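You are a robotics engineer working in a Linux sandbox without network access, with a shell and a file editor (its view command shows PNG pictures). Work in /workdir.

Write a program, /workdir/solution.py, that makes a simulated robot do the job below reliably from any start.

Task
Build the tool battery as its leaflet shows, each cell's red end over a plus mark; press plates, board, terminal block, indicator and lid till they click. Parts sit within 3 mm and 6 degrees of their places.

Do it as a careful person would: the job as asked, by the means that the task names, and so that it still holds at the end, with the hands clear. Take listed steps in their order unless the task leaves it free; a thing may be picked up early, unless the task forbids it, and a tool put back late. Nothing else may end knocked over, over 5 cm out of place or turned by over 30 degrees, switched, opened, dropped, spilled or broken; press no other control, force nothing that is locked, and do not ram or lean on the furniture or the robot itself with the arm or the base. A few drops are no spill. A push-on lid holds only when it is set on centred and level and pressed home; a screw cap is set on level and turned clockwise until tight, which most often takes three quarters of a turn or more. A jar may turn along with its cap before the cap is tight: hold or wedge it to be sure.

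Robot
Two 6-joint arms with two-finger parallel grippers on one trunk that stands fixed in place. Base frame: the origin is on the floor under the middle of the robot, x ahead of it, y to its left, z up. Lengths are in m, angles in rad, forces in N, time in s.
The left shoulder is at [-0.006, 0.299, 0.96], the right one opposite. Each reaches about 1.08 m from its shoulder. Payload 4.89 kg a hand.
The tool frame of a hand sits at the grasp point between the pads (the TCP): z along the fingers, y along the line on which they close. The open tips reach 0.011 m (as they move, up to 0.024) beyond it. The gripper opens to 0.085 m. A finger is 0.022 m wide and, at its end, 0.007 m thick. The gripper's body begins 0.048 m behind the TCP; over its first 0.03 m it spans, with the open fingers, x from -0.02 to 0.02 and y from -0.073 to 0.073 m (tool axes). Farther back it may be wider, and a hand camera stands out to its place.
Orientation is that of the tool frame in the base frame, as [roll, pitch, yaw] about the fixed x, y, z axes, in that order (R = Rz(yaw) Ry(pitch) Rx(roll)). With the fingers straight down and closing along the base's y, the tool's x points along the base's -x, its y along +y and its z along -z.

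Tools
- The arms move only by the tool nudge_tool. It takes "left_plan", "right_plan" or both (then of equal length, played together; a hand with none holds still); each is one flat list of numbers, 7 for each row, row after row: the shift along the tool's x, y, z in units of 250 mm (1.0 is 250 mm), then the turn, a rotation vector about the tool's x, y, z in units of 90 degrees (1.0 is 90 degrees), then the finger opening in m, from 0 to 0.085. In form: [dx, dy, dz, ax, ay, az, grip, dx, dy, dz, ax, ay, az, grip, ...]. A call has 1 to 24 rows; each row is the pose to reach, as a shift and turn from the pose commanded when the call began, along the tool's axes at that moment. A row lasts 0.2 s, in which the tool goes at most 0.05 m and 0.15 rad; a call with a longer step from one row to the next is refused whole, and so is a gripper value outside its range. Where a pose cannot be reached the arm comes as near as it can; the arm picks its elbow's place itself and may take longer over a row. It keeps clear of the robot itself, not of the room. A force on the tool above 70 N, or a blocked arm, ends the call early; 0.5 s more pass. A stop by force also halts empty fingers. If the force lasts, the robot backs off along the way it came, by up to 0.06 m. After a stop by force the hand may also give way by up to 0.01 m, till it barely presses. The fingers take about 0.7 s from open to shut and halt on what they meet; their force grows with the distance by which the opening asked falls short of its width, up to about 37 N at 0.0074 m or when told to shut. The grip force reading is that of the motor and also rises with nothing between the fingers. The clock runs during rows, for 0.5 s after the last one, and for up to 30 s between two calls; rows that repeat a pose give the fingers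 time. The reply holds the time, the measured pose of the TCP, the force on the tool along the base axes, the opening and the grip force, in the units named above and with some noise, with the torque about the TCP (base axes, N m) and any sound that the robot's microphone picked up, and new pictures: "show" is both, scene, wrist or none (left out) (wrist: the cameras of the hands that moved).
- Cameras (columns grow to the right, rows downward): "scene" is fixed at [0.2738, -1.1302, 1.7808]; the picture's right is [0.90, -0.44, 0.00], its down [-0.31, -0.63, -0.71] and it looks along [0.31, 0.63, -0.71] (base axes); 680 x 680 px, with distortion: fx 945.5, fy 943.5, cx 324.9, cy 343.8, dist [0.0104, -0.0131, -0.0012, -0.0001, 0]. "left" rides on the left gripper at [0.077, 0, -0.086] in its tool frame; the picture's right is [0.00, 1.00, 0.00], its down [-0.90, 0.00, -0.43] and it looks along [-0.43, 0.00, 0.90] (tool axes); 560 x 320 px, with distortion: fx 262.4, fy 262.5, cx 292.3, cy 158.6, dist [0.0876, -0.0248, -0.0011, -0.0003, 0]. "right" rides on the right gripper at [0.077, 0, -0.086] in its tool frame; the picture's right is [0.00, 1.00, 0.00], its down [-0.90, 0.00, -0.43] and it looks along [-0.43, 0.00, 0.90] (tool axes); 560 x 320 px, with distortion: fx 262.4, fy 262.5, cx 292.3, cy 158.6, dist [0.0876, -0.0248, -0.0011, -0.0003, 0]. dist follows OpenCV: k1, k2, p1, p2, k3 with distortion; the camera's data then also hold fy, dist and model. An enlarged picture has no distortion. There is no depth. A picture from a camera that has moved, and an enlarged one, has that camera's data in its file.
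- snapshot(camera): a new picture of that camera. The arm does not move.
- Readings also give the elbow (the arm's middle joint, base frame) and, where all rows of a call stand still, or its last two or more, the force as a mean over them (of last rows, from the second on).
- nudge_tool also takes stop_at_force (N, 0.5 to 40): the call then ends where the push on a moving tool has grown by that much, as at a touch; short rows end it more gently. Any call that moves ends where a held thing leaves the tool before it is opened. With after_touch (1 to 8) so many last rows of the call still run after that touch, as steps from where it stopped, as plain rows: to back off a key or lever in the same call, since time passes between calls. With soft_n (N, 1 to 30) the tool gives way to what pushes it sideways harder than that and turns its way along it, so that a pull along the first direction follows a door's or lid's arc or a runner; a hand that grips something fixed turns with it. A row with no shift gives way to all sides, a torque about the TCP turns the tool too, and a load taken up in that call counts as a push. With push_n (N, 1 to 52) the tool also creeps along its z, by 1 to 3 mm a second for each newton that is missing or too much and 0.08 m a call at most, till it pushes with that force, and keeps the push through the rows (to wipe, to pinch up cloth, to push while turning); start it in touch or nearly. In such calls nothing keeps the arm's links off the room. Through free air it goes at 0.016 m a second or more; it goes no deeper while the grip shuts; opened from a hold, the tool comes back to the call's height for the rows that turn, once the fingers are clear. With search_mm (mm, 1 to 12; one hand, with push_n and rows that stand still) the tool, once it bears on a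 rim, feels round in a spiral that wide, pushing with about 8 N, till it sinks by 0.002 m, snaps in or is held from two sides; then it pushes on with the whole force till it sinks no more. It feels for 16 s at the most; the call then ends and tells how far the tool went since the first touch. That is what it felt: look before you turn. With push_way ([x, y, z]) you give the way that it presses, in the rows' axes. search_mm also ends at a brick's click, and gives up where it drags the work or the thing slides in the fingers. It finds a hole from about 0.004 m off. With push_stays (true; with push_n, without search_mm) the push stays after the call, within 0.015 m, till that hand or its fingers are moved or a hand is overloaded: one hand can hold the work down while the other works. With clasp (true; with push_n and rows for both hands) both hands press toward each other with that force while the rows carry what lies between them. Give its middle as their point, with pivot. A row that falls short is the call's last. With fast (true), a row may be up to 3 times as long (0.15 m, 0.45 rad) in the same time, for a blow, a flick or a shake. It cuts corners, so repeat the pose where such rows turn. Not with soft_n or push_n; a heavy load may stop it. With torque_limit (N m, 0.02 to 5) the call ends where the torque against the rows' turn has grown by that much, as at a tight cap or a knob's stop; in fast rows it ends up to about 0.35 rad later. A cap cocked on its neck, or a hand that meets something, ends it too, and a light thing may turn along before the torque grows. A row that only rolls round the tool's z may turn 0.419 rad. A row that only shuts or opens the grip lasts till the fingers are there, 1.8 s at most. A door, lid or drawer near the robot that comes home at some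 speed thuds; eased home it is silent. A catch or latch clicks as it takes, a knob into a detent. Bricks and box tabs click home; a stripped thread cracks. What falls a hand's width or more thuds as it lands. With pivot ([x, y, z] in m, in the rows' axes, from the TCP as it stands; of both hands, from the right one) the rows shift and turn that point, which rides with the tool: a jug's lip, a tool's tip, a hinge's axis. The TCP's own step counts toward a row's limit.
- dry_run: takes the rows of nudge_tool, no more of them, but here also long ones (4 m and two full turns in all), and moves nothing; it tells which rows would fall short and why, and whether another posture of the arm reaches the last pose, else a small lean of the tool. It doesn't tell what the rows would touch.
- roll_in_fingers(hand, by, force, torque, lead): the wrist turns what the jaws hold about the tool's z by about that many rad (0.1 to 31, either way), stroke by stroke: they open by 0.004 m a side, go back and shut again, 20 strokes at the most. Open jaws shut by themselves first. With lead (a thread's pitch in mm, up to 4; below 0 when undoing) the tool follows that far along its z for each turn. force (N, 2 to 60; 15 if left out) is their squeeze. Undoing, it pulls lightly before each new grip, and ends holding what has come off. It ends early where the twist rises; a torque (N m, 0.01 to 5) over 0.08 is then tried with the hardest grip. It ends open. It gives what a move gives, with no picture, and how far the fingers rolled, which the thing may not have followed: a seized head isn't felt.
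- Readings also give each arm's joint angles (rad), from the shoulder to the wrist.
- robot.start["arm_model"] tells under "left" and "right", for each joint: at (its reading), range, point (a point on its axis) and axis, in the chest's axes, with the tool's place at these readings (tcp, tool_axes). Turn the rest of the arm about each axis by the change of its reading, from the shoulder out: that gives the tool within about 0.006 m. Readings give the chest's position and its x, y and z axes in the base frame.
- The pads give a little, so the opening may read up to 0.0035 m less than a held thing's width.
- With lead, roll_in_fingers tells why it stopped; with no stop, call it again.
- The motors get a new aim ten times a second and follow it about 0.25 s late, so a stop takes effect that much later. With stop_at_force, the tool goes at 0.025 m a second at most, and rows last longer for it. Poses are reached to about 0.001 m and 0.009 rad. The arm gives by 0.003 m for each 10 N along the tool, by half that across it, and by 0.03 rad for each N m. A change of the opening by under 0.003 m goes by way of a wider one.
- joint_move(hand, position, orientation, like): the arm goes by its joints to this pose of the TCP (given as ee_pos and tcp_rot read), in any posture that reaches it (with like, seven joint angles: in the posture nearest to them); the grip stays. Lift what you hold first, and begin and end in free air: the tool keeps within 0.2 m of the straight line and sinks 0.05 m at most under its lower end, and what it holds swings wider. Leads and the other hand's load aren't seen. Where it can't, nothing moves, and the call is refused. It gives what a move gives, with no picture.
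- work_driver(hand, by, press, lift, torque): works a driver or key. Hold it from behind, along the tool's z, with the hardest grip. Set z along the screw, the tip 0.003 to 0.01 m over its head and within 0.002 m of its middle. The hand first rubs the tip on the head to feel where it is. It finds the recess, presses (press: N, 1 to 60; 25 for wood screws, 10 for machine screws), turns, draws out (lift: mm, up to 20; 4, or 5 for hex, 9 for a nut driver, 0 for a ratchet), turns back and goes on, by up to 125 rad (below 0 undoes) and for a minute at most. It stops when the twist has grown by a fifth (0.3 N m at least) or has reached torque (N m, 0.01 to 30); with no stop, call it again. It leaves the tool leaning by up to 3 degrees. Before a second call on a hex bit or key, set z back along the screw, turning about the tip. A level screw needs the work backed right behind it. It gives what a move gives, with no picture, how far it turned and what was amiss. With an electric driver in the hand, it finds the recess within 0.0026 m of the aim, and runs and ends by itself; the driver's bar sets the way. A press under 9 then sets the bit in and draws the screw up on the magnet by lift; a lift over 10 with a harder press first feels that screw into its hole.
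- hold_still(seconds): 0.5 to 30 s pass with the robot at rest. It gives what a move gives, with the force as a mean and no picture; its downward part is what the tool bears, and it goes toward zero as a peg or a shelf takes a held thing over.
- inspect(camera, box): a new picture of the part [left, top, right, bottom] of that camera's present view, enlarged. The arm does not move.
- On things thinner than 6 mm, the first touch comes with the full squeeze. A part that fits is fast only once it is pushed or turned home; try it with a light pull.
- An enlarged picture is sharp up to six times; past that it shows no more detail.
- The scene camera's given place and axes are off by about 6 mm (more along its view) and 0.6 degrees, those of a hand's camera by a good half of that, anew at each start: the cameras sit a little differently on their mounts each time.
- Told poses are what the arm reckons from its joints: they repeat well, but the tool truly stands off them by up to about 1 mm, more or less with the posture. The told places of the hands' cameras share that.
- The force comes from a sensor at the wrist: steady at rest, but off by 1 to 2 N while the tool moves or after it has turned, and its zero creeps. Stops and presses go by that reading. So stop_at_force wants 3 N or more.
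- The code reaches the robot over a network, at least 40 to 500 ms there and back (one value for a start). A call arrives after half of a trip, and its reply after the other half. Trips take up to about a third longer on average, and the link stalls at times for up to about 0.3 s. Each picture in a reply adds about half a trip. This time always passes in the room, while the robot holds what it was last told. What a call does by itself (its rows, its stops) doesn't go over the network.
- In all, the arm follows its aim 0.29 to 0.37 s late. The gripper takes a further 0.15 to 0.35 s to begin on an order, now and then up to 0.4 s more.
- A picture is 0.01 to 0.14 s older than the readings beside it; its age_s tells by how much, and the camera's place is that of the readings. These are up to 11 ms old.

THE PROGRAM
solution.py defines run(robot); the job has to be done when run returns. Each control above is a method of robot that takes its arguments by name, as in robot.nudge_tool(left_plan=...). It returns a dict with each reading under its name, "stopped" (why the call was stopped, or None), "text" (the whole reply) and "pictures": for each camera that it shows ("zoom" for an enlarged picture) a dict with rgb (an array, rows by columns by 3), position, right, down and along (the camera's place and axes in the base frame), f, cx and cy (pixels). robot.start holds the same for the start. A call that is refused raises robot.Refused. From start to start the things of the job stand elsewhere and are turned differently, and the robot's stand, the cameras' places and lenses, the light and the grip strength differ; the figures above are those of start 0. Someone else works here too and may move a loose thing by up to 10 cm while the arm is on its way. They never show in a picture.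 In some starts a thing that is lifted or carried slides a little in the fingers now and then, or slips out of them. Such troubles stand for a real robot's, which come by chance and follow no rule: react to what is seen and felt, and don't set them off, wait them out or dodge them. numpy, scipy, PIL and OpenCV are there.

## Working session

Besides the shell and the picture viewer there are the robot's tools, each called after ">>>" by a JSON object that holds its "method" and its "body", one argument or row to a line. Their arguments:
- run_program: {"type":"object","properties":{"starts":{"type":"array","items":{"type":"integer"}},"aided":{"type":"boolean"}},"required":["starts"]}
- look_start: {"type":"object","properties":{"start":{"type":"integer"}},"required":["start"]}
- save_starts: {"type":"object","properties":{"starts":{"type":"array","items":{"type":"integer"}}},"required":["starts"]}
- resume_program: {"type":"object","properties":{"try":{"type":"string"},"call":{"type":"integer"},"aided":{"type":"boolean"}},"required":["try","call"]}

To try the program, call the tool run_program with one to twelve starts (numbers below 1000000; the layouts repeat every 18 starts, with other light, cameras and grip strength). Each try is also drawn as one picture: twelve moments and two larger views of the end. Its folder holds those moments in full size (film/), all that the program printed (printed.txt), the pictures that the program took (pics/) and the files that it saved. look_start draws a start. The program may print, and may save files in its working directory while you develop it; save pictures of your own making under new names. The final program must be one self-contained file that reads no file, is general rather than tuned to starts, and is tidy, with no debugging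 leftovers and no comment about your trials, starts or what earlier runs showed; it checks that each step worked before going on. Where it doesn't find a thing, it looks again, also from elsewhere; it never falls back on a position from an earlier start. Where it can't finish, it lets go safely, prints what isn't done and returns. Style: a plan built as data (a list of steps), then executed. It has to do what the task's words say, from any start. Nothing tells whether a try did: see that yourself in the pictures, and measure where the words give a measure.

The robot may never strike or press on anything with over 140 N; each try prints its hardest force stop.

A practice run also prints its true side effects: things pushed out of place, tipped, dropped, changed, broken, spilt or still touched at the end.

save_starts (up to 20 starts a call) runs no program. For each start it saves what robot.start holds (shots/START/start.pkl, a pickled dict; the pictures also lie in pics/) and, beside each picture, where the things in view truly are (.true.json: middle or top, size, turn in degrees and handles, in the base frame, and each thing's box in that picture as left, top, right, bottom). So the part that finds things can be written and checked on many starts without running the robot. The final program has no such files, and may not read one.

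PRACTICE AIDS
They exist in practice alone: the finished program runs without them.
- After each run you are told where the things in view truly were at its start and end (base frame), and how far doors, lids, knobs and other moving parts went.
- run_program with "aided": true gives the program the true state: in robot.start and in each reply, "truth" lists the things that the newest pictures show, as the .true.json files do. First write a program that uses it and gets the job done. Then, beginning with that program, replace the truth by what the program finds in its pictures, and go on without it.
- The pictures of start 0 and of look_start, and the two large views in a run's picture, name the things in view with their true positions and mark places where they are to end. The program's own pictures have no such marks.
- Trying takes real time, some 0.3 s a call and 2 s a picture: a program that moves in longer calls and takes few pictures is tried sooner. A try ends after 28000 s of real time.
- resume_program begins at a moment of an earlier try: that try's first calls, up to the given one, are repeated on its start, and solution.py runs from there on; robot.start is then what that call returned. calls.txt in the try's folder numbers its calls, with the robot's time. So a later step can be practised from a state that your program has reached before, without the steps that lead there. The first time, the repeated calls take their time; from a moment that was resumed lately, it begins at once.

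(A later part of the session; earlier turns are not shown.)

```bash
cd /workdir; cat $(ls -d runs/* | tail -1)/log.txt | cut -c1-260
```

```text
calib 0.20 <-1.1 -0.3 -2.4|-0.1 0.4 -0.2> <873.2 -302.6 741.3|-0.0 -0.0 -174.5> 
found 21 
== red plate 40.10  call23
pre 0.76 <0.6 -2.8 0.0|0.0 0.0 -0.5>  v1
at <-0.6 0.2 0.1|0.1 -0.3 -0.1> 
gap 4.10 33.70 [-0.4 -0.1 -0.3] <-0.7 -0.0 0.7|-0.0 -0.3 -0.1> 
hand fixed 0.71 <-0.3 0.4 -0.0|0.0 -0.0 0.6> free 0.71 <0.4 0.4 3.2|-0.0 -0.5 0.6> 
base 0.71 <0.1 0.0 0.0|-0.0 -0.0 -0.1>  v2
in stopped in row 7 (right hand): the force on the tool changed by as much as was asked; the commanded pose now lies on the row's line, as far along as the tool got <-0.7 -0.3 15.8|0.0 0.5 0.2> [-1.2 4.3 -5.2] stopped in row 7 (right hand): the force on the to
push <-0.8 -0.5 -0.0|0.1 0.5 0.2> [-5 3.9 5.9] heard: snap 
push <-0.9 -0.5 -0.1|0.0 0.6 0.2> [-5 5.2 15]  
push <-0.9 -0.4 -0.1|0.1 0.4 0.2> [-8.2 4.7 25]  
eased <-1.0 -0.4 -0.1|0.1 0.4 0.2> [-5.3 5.4 12]  
open 8.10 [-1.1 4.4 -4.5]  
shell 0.75 <-1.1 -0.1 0.0|-0.0 -0.0 -0.5> 
post 0.68 <0.1 -0.5 0.0|0.0 0.0 0.0>  v3
== blue plate 95.80  call47
pre 0.83 <0.1 -0.6 0.0|0.0 0.0 0.3>  v4
at <0.1 0.2 -0.4|0.1 -0.1 0.1> 
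gap 4.10 33.50 [-0.1 0 0] <-0.1 0.3 0.4|0.1 -0.1 -0.4> 
hand fixed 0.68 <0.8 -1.3 0.0|-0.0 -0.0 -0.0> free 0.67 <0.3 -1.4 2.1|-0.0 0.6 -0.1> 
base 0.62 <0.1 0.6 0.0|-0.0 -0.0 -0.0>  v5
in None <-0.3 0.0 0.8|-0.1 -0.1 0.3> [-1 4.6 -2.2]  
push <-0.0 0.2 -0.3|-0.1 -0.3 0.3> [-3.4 4.3 6] heard: snap 
push <0.0 0.1 -0.3|-0.2 -0.2 0.3> [-6.7 4.1 16]  
push <0.3 0.1 -0.3|-0.2 -0.3 0.4> [-9.8 3.9 26]  
eased <0.3 0.1 -0.3|-0.2 -0.3 0.4> [-5.7 4.2 11]  
open 8.10 [-1.1 4.6 -4.6]  
shell 0.68 <-0.3 -1.3 0.0|0.0 0.0 0.5> 
post 0.67 <-0.2 -0.3 0.0|0.0 0.0 -0.0>  v6
== lower cell 1 136.90  call71
pre 0.84 <0.6 0.1 0.0|0.0 0.0 -0.3>  v7
at <0.6 -0.3 -0.1|-0.2 0.0 -0.2> 
gap 18.10 37.80 [-0.2 0 -0.4] <-0.1 -0.9 0.9|0.2 -0.4 -0.2> 
hand fixed 0.63 <-0.4 0.0 0.0|0.0 -0.0 -0.1> free 0.63 <0.1 -0.1 3.6|-0.0 4.8 -0.1> 
base 0.61 <-0.0 0.0 0.0|-0.0 -0.0 -0.1>  v8
in None <-0.1 0.2 13.8|0.2 0.2 -0.0> [-0.8 4.5 -2.8]  
open 21.50 [-0.5 4.9 -3.4]  
shell 0.62 <0.3 0.0 0.0|0.0 0.0 0.0> 
post 0.59 <0.1 1.8 0.0|0.0 -0.0 -0.3>  v9
== lower cell 2 171.50  call91
pre 0.83 <0.3 1.0 0.0|0.0 0.0 -0.3>  v10
at <-0.4 0.1 -0.3|0.0 0.1 -0.0> 
gap 18.10 38.30 [0.1 -0.1 0.1] <1.1 0.1 0.4|0.0 0.1 -0.0> 
hand fixed 0.54 <0.6 1.0 0.0|0.0 0.0 -0.6> free 0.57 <-0.9 1.1 -0.6|-0.0 3.6 -0.9> 
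base 0.62 <-0.4 0.2 0.0|0.0 0.0 0.1>  v11
in None <-0.1 0.1 13.4|-0.1 0.1 0.1> [0.7 -3.4 4.5]  
open 21.80 [0.7 -3.6 4.6]  
shell 0.60 <0.2 -0.0 0.0|0.0 0.0 0.0> 
post 0.67 <-0.2 -0.3 0.0|-0.0 0.0 -0.0>  v12
== lower cell 3 207.20  call111
pre 0.83 <0.6 0.3 0.0|0.0 0.0 0.0>  v13
at <0.4 0.2 0.1|-0.0 0.1 0.0> 
gap 18.10 38.10 [0.2 0.1 0.3] <-0.3 -0.7 -0.3|-0.0 0.1 0.0> 
```

```bash
cd /workdir && cat mk.sh && wc -l src/*.py dev/*.py && cat src/p1_geometry.py src/p2_shapes.py
```

```text
cd /workdir; cat src/p*.py dev/debug.py > solution.py; python3 -m py_compile solution.py
  116 src/p1_geometry.py
  208 src/p2_shapes.py
  275 src/p3_vision.py
  147 src/p4_arm.py
   68 src/p5_plan.py
  214 src/p6_job.py
   23 dev/base0.py
   54 dev/base1.py
   34 dev/debug.py
   15 dev/lib.py
   35 dev/m1.py
   60 dev/m2.py
   56 dev/m3.py
   86 dev/meas.py
    9 dev/t1.py
   29 dev/t2.py
    7 dev/t3.py
   18 dev/t4.py
   11 dev/u.py
 1465 total
"""Builds the tool battery of the leaflet.

The parts are found by fitting their shapes to the pictures of a hand camera,
which is first calibrated on the pack shell. PLAN lists the steps. Each one
picks a part, measures it in the fingers against its seat, sets it in under a
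force limit, presses it home where it has to click, and checks the result.
"""
from dataclasses import dataclass
from itertools import product

import cv2
import numpy as np
from numpy.linalg import inv, norm
from scipy.spatial.transform import Rotation

MM = 0.001
DEG = np.pi / 180
BENCH = 0.74
AREA = (0.52, 1.16, -0.82, 0.26)
X, Y, Z = np.eye(3)


# ---------------------------------------------------------------- geometry

def unit(v):
    v = np.asarray(v, float)
    return v / np.maximum(norm(v, axis=-1, keepdims=True), 1e-12)


def pose(position=(0, 0, 0), axes=np.eye(3)):
    T = np.eye(4)
    T[:3, :3], T[:3, 3] = axes, position
    return T


def turn(vector):
    return cv2.Rodrigues(np.asarray(vector, float))[0]


def turn_of(axes):
    return Rotation.from_matrix(axes).as_rotvec()


def at(x, y, z, yaw=0):
    """A level pose from millimetres and degrees."""
    return pose(np.array([x, y, z]) * MM, turn(Z * yaw * DEG))


def apply(T, points):
    return points @ T[:3, :3].T + T[:3, 3]


def moved(T, shift=(0, 0, 0), spin=(0, 0, 0), about=None):
    """T turned about a point (its own origin if none), then shifted, in base axes."""
    about = T[:3, 3] if about is None else about
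    R = turn(spin)
    return pose(about + R @ (T[:3, 3] - about) + shift, R @ T[:3, :3])


def angle(a, b):
    return np.arctan2(norm(np.cross(a, b)), a @ b)


def swing(a, b):
    """The shortest turn that takes direction a to direction b."""
    return unit(np.cross(a, b)) * angle(a, b)


def span(reach, step):
    count = int(round(reach / step))
    return np.arange(-count, count + 1) * step


def lattice(reach, step, first=X, second=Y):
    return np.array([a * first + b * second for a, b in product(span(reach, step), repeat=2)])


def ray_hits(start, way, boxes):
    """Where each ray enters and leaves each box, in lengths of its way."""
    way = np.where(abs(way) < 1e-9, 1e-9, way).astype(np.float32)
    start = np.broadcast_to(start, way.shape).astype(np.float32)
    enter, leave = -np.inf, np.inf
    for k in range(3):
        a, b = ((boxes[:, k, end].astype(np.float32) - start[:, k, None]) / way[:, k, None] for end in (0, 1))
        enter, leave = np.maximum(enter, np.minimum(a, b)), np.minimum(leave, np.maximum(a, b))
    return enter, leave


def hidden(points, eye, boxes):
    enter, leave = ray_hits(points, eye - points, boxes)
    return ((enter < leave) & (leave > 0) & (enter < 1)).any(1)


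def box_array(boxes):
    return np.array([box[:6] for box in boxes], float).reshape(-1, 3, 2) * MM


def grown(boxes, by):
    return boxes + np.array([-by, by])


def box_distance(points, boxes):
    """The least distance between some points and some boxes; below zero inside."""
    out = np.maximum(boxes[None, :, :, 0] - points[:, None], points[:, None] - boxes[None, :, :, 1])
    return (norm(np.maximum(out, 0), axis=2) + np.minimum(out.max(2), 0)).min()


def box_points(boxes, step):
    """Points on the faces of boxes."""
    points = []
    for box in boxes:
        grid = np.array(list(product(*(np.linspace(a, b, int((b - a) / step) + 2) for a, b in box))))
        points.append(grid[(np.isclose(grid, box[:, 0]) | np.isclose(grid, box[:, 1])).any(1)])
    return np.vstack(points)


# ---------------------------------------------------------------- the parts' shapes, in millimetres

# Paints as shade() gives them; "any" is a face whose colour tells nothing.
PAINT = dict(bench=(-0.2, 0, 0), any=(0, 0, 0), teal=(-0.15, -0.59, -0.26), red=(-0.42, 0.66, 0.48),
             blue=(-0.45, -0.27, -0.55), orange=(-0.38, 0.43, 0.68), green=(-0.55, -0.5, 0.2),
             gold=(-0.3, -0.05, 0.55), black=(-0.9, 0, -0.03), grey=(-0.58, -0.02, -0.06),
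             hole=(-1.4, 0, 0), white=(0.2, 0.02, 0.04), copper=(-0.3, 0.14, 0.24), lamp=(-0.65, -0.2, 0.12))


def shade(rgb):
    """Colours as brightness and two tints, all relative to the bench."""
    r, g, b = np.moveaxis(np.log((np.asarray(rgb, np.float32) + 8) / 133), -1, 0)
    return np.stack([(r + g + b) / 3, (r - g) * 0.707, (r + g - 2 * b) * 0.408], -1)


def likeness(seen, wanted):
    slack = 0.1 + 0.3 * norm(wanted[..., 1:], axis=-1)
    off = (seen - wanted) ** 2
    return np.exp(-0.5 * (off[..., 0] / 0.36 ** 2 + (off[..., 1] + off[..., 2]) / slack ** 2))


def frame(x0, x1, y0, y1, z, trim=0):
    return [((x0 + trim, y, z), (x1 - trim, y, z)) for y in (y0, y1)] + \
           [((x, y0 + trim, z), (x, y1 - trim, z)) for x in (x0, x1)]


def posts(x0, x1, y0, y1, z0, z1):
    return [((x, y, z0), (x, y, z1)) for x in (x0, x1) for y in (y0, y1)]


def patch(x, y, half_x, half_y):
    return x - half_x, x + half_x, y - half_y, y + half_y


def walls(x, outer, inner, z0, z1, paint):
    (a, b), (c, d) = outer, inner
    return [(x - a, x - c, -b, b, z0, z1, paint), (x + c, x + a, -b, b, z0, z1, paint),
            (x - a, x + a, -b, -d, z0, z1, paint), (x - a, x + a, d, b, z0, z1, paint)]


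def socket_lines(x, outer, inner, floor, lip, top):
    return (frame(*patch(x, 0, *outer), top, 3) + frame(*patch(x, 0, *outer), floor, 3)
            + frame(*patch(x, 0, *inner), floor, 1) + frame(*patch(x, 0, *inner), lip, 1))


class Shape:
    """Painted boxes for colour and bulk, and lines where a picture shows edges."""

    def __init__(self, name, key, boxes, lines, two_way=False):
        self.name, self.key, self.two_way = name, key, two_way
        self.boxes = box_array(boxes)
        self.paints = np.array([list(PAINT).index(box[6]) for box in boxes])
        self.solids = grown(self.boxes[np.ptp(self.boxes, axis=2).min(1) > 0.9 * MM], -0.3 * MM)
        self.bounds = np.stack([self.boxes[:, :, 0].min(0), self.boxes[:, :, 1].max(0)], 1)[None]
        self.middle, self.size = self.bounds[0].mean(1), np.ptp(self.bounds[0], axis=1)
        self.radius = norm(self.size) / 2
        self.corners = np.array(list(product(*self.bounds[0])))
        points, ways = [], []
        for a, b in np.array(lines, float) * MM:
            count = max(1, int(norm(b - a) / np.clip(self.radius / 30, MM, 8 * MM)))
            points += [a + (b - a) * (k + 0.5) / count for k in range(count)]
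            ways += [unit(b - a)] * count
        self.points, self.ways = np.array(points), np.array(ways)

    def outline(self, eye):
        """The edge points seen from an eye, and the edges' directions there."""
        seen = ~hidden(self.points, eye, self.solids)
        return self.points[seen], self.ways[seen]

    def spots(self, eye, count):
        """Points over and just round the part as an eye sees it, and their paints."""
        halo = grown(self.bounds, 4 * MM)
        aims = halo[0, :, 0] + np.ptp(halo[0], axis=1) * (np.arange(count)[:, None] * [0.81917, 0.67104, 0.5497] % 1)
        enter, leave = ray_hits(eye, aims - eye, self.boxes)
        enter = np.where(enter < leave, enter, np.inf)
        hit = np.isfinite(enter.min(1))
        depth = np.where(hit, enter.min(1), 1)
        return eye + (aims - eye) * depth[:, None], np.where(hit, self.paints[enter.argmin(1)], 0)


class Cell(Shape):
    """A cylinder along x, with its red end at +x."""

    def __init__(self):
        cuts = ((8.7, 3.5), (6.7, 6.7), (3.5, 8.7))
        boxes = [(x0, x1, -a, a, -b, b, paint) for a, b in cuts
                 for x0, x1, paint in ((-32.5, 21.3, 'teal'), (21.3, 32.5, 'red'))]
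        super().__init__('cell', 'teal', boxes, [((-30, 0, 0), (27, 0, 0))])

    def outline(self, eye):
        radius = 9.05 * MM
        facing = np.arctan2(eye[2], eye[1])
        limb = np.arccos(min(1, radius / norm(eye[1:])))
        points = [self.points + radius * np.array([0, np.cos(a), np.sin(a)]) for a in (facing - limb, facing + limb)]
        ways = [self.ways, self.ways]
        arc = facing + np.linspace(-0.85, 0.85, 21) * limb
        out = np.stack([0 * arc, np.cos(arc), np.sin(arc)], 1)
        points.append(21.3 * MM * X + radius * out)
        for end in (-1, 1):
            side = -1 if eye[0] * end > 32.5 * MM else 1
            rim = end * 31.7 * MM * X + side * (radius - 0.8 * MM) * out
            graze = unit(np.cross(np.cross(X, out), eye - rim))
            graze *= np.sign((graze * (end * X + side * out)).sum(1))[:, None]
            points.append(rim + 0.8 * MM * graze)
        return np.vstack(points), np.vstack(ways + [np.cross(X, out)] * 3)


def shell_shape():
    boxes = walls(0, (61, 42), (57, 38.2), 0, 22, 'black') + [(-57, 57, -38, 38, 0, 3.5, 'grey')]
    boxes += [(*patch(x, 0, 1.5, 32.5), 3.5, 22 if abs(x) > 50 else 13.5, 'black') for x in range(-55, 56, 22)]
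    lines = frame(-61, 61, -42, 42, 22, 6) + frame(-61, 61, -42, 42, 0, 6)
    for side, paint in ((-1, 'red'), (1, 'blue')):
        band = patch(0, side * 40.43, 30.15, 1.8)
        boxes.append((*band, 12, 22.45, paint))
        lines += frame(*band, 22.45)
        for slot in range(-2, 3):
            bar, stem = patch(22 * slot, 22 * side, 4.5, 1.28), patch(22 * slot, 22 * side, 1.28, 4.5)
            plus = (slot % 2 == 0) == (side < 0)
            for mark in (bar, stem) if plus else (bar,):
                boxes.append((*mark, 3.5, 3.9, 'red' if plus else 'blue'))
                lines += frame(*mark, 3.9)
    return Shape('shell', 'black', boxes, lines)


def plate_shape(paint):
    """The copper strips are on the +y face."""
    body = (-56, 56, -2, 2)
    boxes = [(*body, 0, 39, paint), (-48, 48, 2, 2.1, 4, 35, 'any')]
    boxes += [(x - 4.5, x + 4.5, 2, 2.2, 4, 35, 'copper') for x in range(-44, 45, 22)]
    return Shape(paint + ' plate', paint, boxes, frame(*body, 38.7) + frame(*body, 0.3) + posts(*body, 1, 38))


def spacer_shape():
    boxes = [(-56.5, 56.5, -32.5, 32.5, 4.7, 7.1, 'white')]
    boxes += [(*patch(x, 0, 3.5, 32.5), 0, 4.7, 'white') for x in range(-33, 34, 22)]
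    lines = frame(-56.5, 56.5, -32.5, 32.5, 4.7) + frame(-56.5, 56.5, -32.5, 32.5, 7.1)[:2]
    for x in range(-55, 56, 22):
        rib = patch(x, 0, 1.5, 32.5)
        boxes += [(*rib, 7.1, 15, 'white'), (*patch(x, 0, 0.7, 32.5), 15, 16.8, 'white')]
        lines += frame(*rib, 7.1)[2:] + frame(*rib, 15)[2:] + posts(*rib, 8, 15) + frame(*rib, 16)[:2]
    return Shape('spacer', 'white', boxes, lines, two_way=True)


def cover_shape():
    sheet = (-56.4, 56.4, -37.3, 37.3)
    boxes = [(*sheet, 5.6, 8, 'black'), (-37, 37, -32.5, 32.5, 0, 5.6, 'black')]
    lines = frame(*sheet, 8) + frame(*sheet, 5.6)
    for x, outer, inner, paint in ((-7, (38, 26), (35.4, 23.5), 'black'), (45, (9.9, 16.85), (7.3, 14.3), 'orange')):
        boxes += walls(x, outer, inner, 8, 16.4, paint)
        lines += socket_lines(x, outer, inner, 8, 15.6, 17)
    return Shape('cover', 'black', boxes, lines)


def board_shape():
    boxes = [(-35, 35, -23, 23, 0, 2, 'blue'), (-12.7, 8.7, -11, 11, 2, 9, 'white')]
    lines = frame(-35, 35, -23, 23, 2) + frame(-35, 35, -23, 23, 0)
    for x, outer, inner in ((22, (9.1, 17.15), (7.3, 15.3)), (-26, (7.15, 15.15), (5.35, 13.3))):
        boxes += walls(x, outer, inner, 2, 6, 'white')
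        lines += socket_lines(x, outer, inner, 2, 5.4, 6.4)
    for y in range(-10, 11, 5):
        boxes.append((*patch(-1.7, y, 10.6, 1.05), 9, 14.8, 'white'))
        lines += frame(*patch(-1.7, y, 10.6, 1.05), 14.8)
    return Shape('board', 'blue', boxes, lines)


def block_shape(name, paint, half, shoulder, top, marks, mark_paint):
    body = patch(0, 0, *half)
    boxes = [(*body, 0, shoulder, paint), (*patch(0, 0, half[0] - 0.8, half[1] - 0.8), 0, top - 0.1, paint)]
    lines = frame(*body, shoulder) + frame(*body, 0.8) + posts(*body, 1, shoulder - 1)
    for mark in marks:
        boxes.append((*mark, top - 0.1, top, mark_paint))
        lines += frame(*mark, top)
    return Shape(name, paint, boxes, lines, two_way=True)


def lid_shape():
    boxes = [(-61, 61, -42, 42, 0, 41, 'grey'), (-60, 60, -41, 41, 40, 42.8, 'grey')]
    lines = frame(-61, 61, -41.9, 41.9, 41, 4) + frame(-61, 61, -41.9, 41.9, 0, 4)
    for hole in (patch(-33, 0, 6.25, 14.25), patch(15, 0, 8.25, 16.2), patch(45, 0, 8.35, 15.4)):
        boxes.append((*hole, 42.8, 42.9, 'hole'))
        lines += frame(*hole, 42.8)
    for y in (-22.2, 22.2):
        rail = patch(5, y, 29.5, 2.7)
        boxes.append((*rail, 42.8, 53, 'black'))
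        lines += frame(*rail, 42.8) + frame(*rail, 53)
    return Shape('lid', 'grey', boxes, lines)


def leaflet_shape():
    """The bottom row of the leaflet, from the middle of its foot; only the last picture is painted."""
    picture = (76, 177, 11, 77)
    boxes = [(52, 203, 0, 92, -2, 0, 'white'), (*picture, 0, 0.1, 'black')]
    return Shape('leaflet', 'black', boxes, frame(*picture, 0.1) + frame(-203, 203, 7, 92, 0) + frame(-210, 210, 0, 92, 0))


SHELL, CELL, SPACER, COVER, BOARD, LID = shell_shape(), Cell(), spacer_shape(), cover_shape(), board_shape(), lid_shape()
RED_PLATE, BLUE_PLATE, LEAFLET = plate_shape('red'), plate_shape('blue'), leaflet_shape()
CATCH = block_shape('catch', 'orange', (7, 14), 23.3, 25, [patch(0, 0, 6.1, 13.1)], 'orange')
INDICATOR = block_shape('indicator', 'white', (5, 13), 18.3, 19.2,
                        [patch(0, y, 2.55, 1.9) for y in (-8.4, -2.8, 2.8, 8.4)], 'lamp')
TERMINAL = block_shape('terminal block', 'green', (7, 15), 25.2, 26.2,
                       [patch(0, y, 7, 1) for y in (-10.2, -3.4, 3.4, 10.2)], 'gold')
LEAFLET_REST = pose([0, 0, 5 * MM], turn(X * 60 * DEG))
LEAFLET_BULK = box_array([(-212, 212, -5, 300, -25, 1)])
STAND_BULK = box_array([(-46, 46, -20, 60, -5, 10.5)])
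STAND_HEIGHT, RACK_HEIGHT = 5 * MM, 15 * MM
```

```bash
cd /workdir && cat src/p3_vision.py
```

```text
# ---------------------------------------------------------------- seeing

def tip_reach(gap):
    """How far the finger tips stand beyond the TCP at an opening."""
    return np.sqrt((57.2 * MM) ** 2 - (gap / 2 - 5.7 * MM) ** 2) - 32.9 * MM


def finger_boxes(gap):
    """The fingers and their links, in the tool frame."""
    half, tip = gap / 2 / MM, tip_reach(gap) / MM
    pieces = ((11, half, half + 7, tip - 20, tip), (11, half, half + 12, tip - 38, tip - 20),
              (14, half, half + 22, tip - 55, tip - 38), (20, 0, half + 31, -78, tip - 48))
    return box_array([(-x, x, *sorted((side * y0, side * y1)), z0, z1)
                      for x, y0, y1, z0, z1 in pieces for side in (-1, 1)])


class Camera:
    """What is learnt of a hand camera: its error on the mount and its colour cast."""
    MOUNT = pose([0.0765, 0, -0.0858], np.column_stack([Y, unit([-0.9035, 0, -0.4286]), unit([-0.4286, 0, 0.9035])]))

    def __init__(self):
        self.error = np.eye(4)
        self.bench_colour = np.full(3, 125.0)

    def balance(self, views):
        pixels = np.vstack([view.rgb[::4, ::4].reshape(-1, 3) for view in views]).astype(float)
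        plain = np.ptp(pixels, axis=1) < 0.35 * pixels.max(1)
        self.bench_colour = np.median(pixels[plain], axis=0)


class View:
    """An enlarged picture of a hand camera."""

    def __init__(self, picture, camera, tool, gap):
        self.rgb, self.camera, self.tool = picture['rgb'], camera, tool
        self.fingers = grown(finger_boxes(gap), 0.8 * MM)
        axes = np.column_stack([picture['right'], picture['down'], picture['along']])
        self.told = pose(picture['position'], turn(turn_of(axes)))
        self.focal, self.centre = picture['f'], np.array([picture['cx'], picture['cy']])
        self.soft = cv2.GaussianBlur(np.sqrt(self.rgb.astype(np.float32) + 5), (0, 0), 0.8)
        self.maps = {}

    @property
    def pose(self):
        return self.told @ self.camera.error

    @property
    def eye(self):
        return self.pose[:3, 3]

    def project(self, points):
        local = apply(inv(self.pose), points)
        return local[..., :2] / np.maximum(local[..., 2:], 0.01) * self.focal + self.centre

    def inside(self, pixels):
        rows, columns = self.rgb.shape[:2]
        return (pixels[..., 0] > 2) & (pixels[..., 1] > 2) & (pixels[..., 0] < columns - 3) & (pixels[..., 1] < rows - 3)

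    def shows(self, points, screens=()):
        """Which points lie in the picture, behind neither the fingers nor a screen (pose, boxes)."""
        seen = self.inside(self.project(points))
        for T, boxes in [(self.tool, self.fingers), *screens]:
            back = inv(T)
            seen[seen] = ~hidden(apply(back, points[seen]), apply(back, self.eye), boxes)
        return seen

    def pixel_size(self, point):
        return norm(point - self.eye) / self.focal

    def colours(self):
        if 'colours' not in self.maps:
            self.maps['colours'] = shade((self.soft ** 2 - 5) * 125 / self.camera.bench_colour)
        return self.maps['colours']

    def grain(self, blur):
        """The direction of the edges, as a doubled angle, spread over some pixels."""
        blur = max(0.5, round(2 * blur) / 2)
        if blur not in self.maps:
            gx, gy = (cv2.Sobel(self.soft, cv2.CV_32F, dx, 1 - dx, scale=0.125) for dx in (1, 0))
            xx, yy, xy = (gx * gx).sum(2), (gy * gy).sum(2), (gx * gy).sum(2)
            field = np.dstack([yy - xx, -2 * xy]) / (xx + yy + 0.2 ** 2)[..., None]
            self.maps[blur] = cv2.GaussianBlur(field, (0, 0), blur) * np.float32(np.hypot(1, blur / 2.5))
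        return self.maps[blur]

    def find_edges(self, points, ways, reach):
        """For each edge point: the nearest edge in the picture, its normal, and a weight."""
        pixels = self.project(points)
        along = unit(self.project(points + ways * MM) - pixels)
        normal = along[:, ::-1] * [1, -1]
        steps = span(reach + 1, 0.5)
        rays = pixels[:, None] + normal[:, None] * steps[:, None]
        profile = sum(sample(self.soft, rays + k * along[:, None]) for k in (-1.5, 0, 1.5)) / 3
        slope = norm(profile[:, 2:] - profile[:, :-2], axis=2)
        before, here, after, steps = slope[:, :-2], slope[:, 1:-1], slope[:, 2:], steps[2:-2]
        merit = here * (here > before) * (here >= after) * np.exp(-(steps / reach) ** 2)
        best = np.arange(len(points)), merit.argmax(1)
        a, b, c = before[best], here[best], after[best]
        offset = steps[best[1]] + np.clip(0.25 * (a - c) / np.minimum(a - 2 * b + c, -1e-6), -0.5, 0.5)
        return pixels + normal * offset[:, None], normal, np.minimum(b, 1) * (merit[best] > 0.12)


def sample(image, pixels):
    return cv2.remap(image, pixels.astype(np.float32), None, cv2.INTER_LINEAR, borderMode=cv2.BORDER_REPLICATE)


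def visible_outline(shape, T, view, screens=(), most=None):
    points, ways = shape.outline(apply(inv(T), view.eye))
    every = 1 if most is None else len(points) // most + 1
    points, ways = points[::every], ways[::every]
    seen = view.shows(apply(T, points), screens)
    return points[seen], ways[seen], len(points)


def agreement(shape, T, views, shifts=np.zeros((1, 3)), blur=0, screens=()):
    """How well the pictures bear out a part at T plus each shift: by edges, and by colours."""
    edges, shown, share = np.zeros(len(shifts)), 0, 0
    alike, counts = np.zeros((len(shifts), len(PAINT))), np.zeros(len(PAINT))
    for view in views:
        points, ways, total = visible_outline(shape, T, view, screens, 110 if len(shifts) > 1 else None)
        if len(points) < 0.15 * total + 1:
            continue
        points, ways = apply(T, points), ways @ T[:3, :3].T
        u, v = unit(view.project(points + ways * MM) - view.project(points)).T
        grain = sample(view.grain(blur / view.pixel_size(T[:3, 3])), view.project(points + shifts[:, None]))
        edges += grain[..., 0] @ (u * u - v * v) + grain[..., 1] @ (2 * u * v)
        shown, share = shown + len(points), share + len(points) / total
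        points, paints = shape.spots(apply(inv(T), view.eye), 200 if len(shifts) > 1 else 900)
        points = apply(T, points)
        seen = view.shows(points, screens)
        if seen.any():
            colours = sample(view.colours(), view.project(points[seen] + shifts[:, None]))
            member = np.eye(len(PAINT))[paints[seen]]
            fits = likeness(colours, np.array(list(PAINT.values()))[paints[seen]])
            apart = (paints[seen] == 0) * 0.85 * (1 - likeness(colours, np.array(PAINT[shape.key]))) ** 2
            alike += np.maximum(fits, apart) @ member
            counts += member.sum(0)
    weight = np.sqrt(counts) * ([0.7, 0] + [1] * (len(PAINT) - 2))
    return (edges / max(shown, 1) * min(1, share / 0.4),
            alike / np.maximum(counts, 1) @ weight / max(weight.sum(), 1))


def merit(*args, **options):
    edges, colours = agreement(*args, **options)
    return np.sqrt(np.maximum(edges, 0.02) * colours)


def search(shape, poses, views, shifts, blur, screens=()):
    """Each pose at its best shift, as (merit, pose), the best first."""
    found = []
    for T in poses:
        merits = merit(shape, T, views, shifts, blur, screens)
        found.append((merits.max(), moved(T, shifts[merits.argmax()])))
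    return sorted(found, key=lambda item: -item[0])


def robust_step(misfit, state, slack, scale):
    """One robust Gauss-Newton step; slack tells how far each unknown may stray from zero."""
    now, weight = misfit(state)
    free = np.flatnonzero(slack)
    slope = np.column_stack([(misfit(state + 1e-5 * np.eye(len(state))[k])[0] - now) / 1e-5 for k in free])
    prior, step = (1.5 / slack[free]) ** 2, np.zeros(len(free))
    for _ in range(10):
        w = weight / (1 + ((now + slope @ step) / scale) ** 2)
        step = -np.linalg.solve(slope.T @ (slope * w[:, None]) + np.diag(prior), slope.T @ (w * now) + prior * state[free])
    state = state.copy()
    state[free] += step
    return state


def edge_matches(shape, T, views, reach, screens=()):
    matches = []
    for view in views:
        points, ways, _ = visible_outline(shape, T, view, screens)
        if len(points) > 5:
            matches.append((view, points, *view.find_edges(apply(T, points), ways @ T[:3, :3].T, reach)))
    return matches


def edge_misfit(matches, T):
    return (np.concatenate([((view.project(apply(T, points)) - pixels) * normal).sum(1)
                            for view, points, pixels, normal, _ in matches]),
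            np.concatenate([match[4] for match in matches]))


ON_LEVEL = np.array([5 * MM, 5 * MM, 0, 0, 0, 5 * DEG])
ANY_WAY = np.array([5 * MM, 5 * MM, 5 * MM, 8 * DEG, 8 * DEG, 8 * DEG])


def refine(shape, T, views, slack=ON_LEVEL, screens=(), axes=None, reaches=(4, 3, 2, 2)):
    """Fits a part's edges to the pictures; it may shift and turn in the frame axes by slack."""
    axes = pose(apply(T, shape.middle)) if axes is None else axes

    def posed(state):
        return moved(T, axes[:3, :3] @ state[:3], axes[:3, :3] @ state[3:], axes[:3, 3])

    state = np.zeros(6)
    for reach in reaches:
        matches = edge_matches(shape, posed(state), views, reach, screens)
        if matches:
            state = robust_step(lambda s: edge_misfit(matches, posed(s)), state, slack, reach / 3)
    return posed(state)


def track(shape, T, views, reach=4 * MM, twist=4 * DEG, slack=ON_LEVEL, screens=()):
    """The best level fit of a part near where it is thought to be, as (merit, pose)."""
    step = reach / 4
    poses = [moved(T, spin=Z * a, about=apply(T, shape.middle)) for a in span(twist, min(twist, 1.5 * step / shape.radius))]
    T = search(shape, poses, views, lattice(reach, step), step / 2, screens)[0][1]
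    T = refine(shape, T, views, slack, screens)
    return merit(shape, T, views, screens=screens)[0], T


def calibrate(camera, views, shell):
    """Finds the camera's error from several views of the empty shell; gives the shell's pose."""
    matches = []
    for view in views:
        T = track(SHELL, shell, [view], 14 * MM, 3 * DEG)[1]
        lifts = [moved(T, unit(view.eye - T[:3, 3]) * by) for by in span(9 * MM, 3 * MM)]
        T = search(SHELL, lifts, [view], lattice(3 * MM, 0.75 * MM), 0.4 * MM)[0][1]
        T = refine(SHELL, T, [view], ANY_WAY, reaches=(5, 4, 3, 2))
        matches += edge_matches(SHELL, T, [view], 2)

    def misfit(state):
        camera.error = pose(state[:3], turn(state[3:6]))
        return edge_misfit(matches, moved(shell, state[6:9], state[9:]))

    slack = np.array([6 * MM] * 3 + [0.6 * DEG] * 3 + [10 * MM, 10 * MM, 0.5 * MM, 0.1 * DEG, 0.1 * DEG, 3 * DEG])
    state = np.zeros(12)
    for scale in (20, 5, 2, 1, 1):
        state = robust_step(misfit, state, slack, scale)
    errors, weights = misfit(state)
    return moved(shell, state[6:9], state[9:]), np.median(abs(errors[weights > 0]))


def bench_grid(step, height):
    xs, ys = np.arange(*AREA[:2], step), np.arange(*AREA[2:], step)
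    return np.stack([*np.meshgrid(xs, ys, indexing='ij'), np.full((len(xs), len(ys)), height)], -1)


def likely_spots(key, size, height, views, screens):
    """Points of the bench near which the pictures show a paint and some edges, the likeliest first."""
    step = 3 * MM
    grid = bench_grid(step, height)
    sums = np.zeros((*grid.shape[:2], 3), np.float32)
    for view in views:
        pixels = view.project(grid)
        seen = view.shows(grid.reshape(-1, 3), screens).reshape(grid.shape[:2])
        alike = likeness(view.colours(), np.array(PAINT[key]))
        if key == 'white':
            bright = cv2.cvtColor(view.rgb, cv2.COLOR_RGB2GRAY)
            alike = alike * np.clip(8 * (bright / (cv2.medianBlur(bright, 121) + np.float32(1)) - 1.03), 0, 1)
        busy = cv2.GaussianBlur(norm(view.grain(0), axis=2), (0, 0), 2.5)
        sums += sample(np.dstack([alike * busy, alike, np.ones_like(busy)]), pixels) * seen[..., None]
    sums /= np.maximum(sums[..., 2:], 1)
    around = cv2.GaussianBlur(sums[..., 1], (0, 0), 4 * size / step)
    heat = cv2.GaussianBlur(sums[..., 0], (0, 0), size / step) * (1 - around) ** 2
    peaks = (heat == cv2.dilate(heat, np.ones((7, 7)))) & (heat > max(0.2 * heat.max(), 0.01))
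    return grid[peaks][np.argsort(-heat[peaks])]


def find_at(shape, rest, spot, views, screens):
    """The best fit of a part that lies as in rest, turned any way, with its middle near a spot."""
    views = [view for view in views if view.shows(spot + lattice(0.03, 0.03), screens).any()]
    T = moved(rest, (spot - apply(rest, shape.middle)) * [1, 1, 0])
    step = np.clip(shape.radius / 12, 2 * MM, 5 * MM)
    yaws = np.arange(0, 180 if shape.two_way and rest[2, 2] > 0.9 else 360, 10) * DEG
    if shape is LEAFLET:
        yaws = (span(24, 2) - 90) * DEG
    rough = search(shape, [moved(T, spin=Z * a, about=spot) for a in yaws], views, lattice(5 * step, step), step / 2, screens)
    if rough[0][0] < 0.3:
        return rough[0]
    return max((track(shape, T, views, 1.2 * step, 6 * DEG, screens=screens)
                for score, T in rough[:4] if score >= 0.75 * rough[0][0]), key=lambda item: item[0])
```

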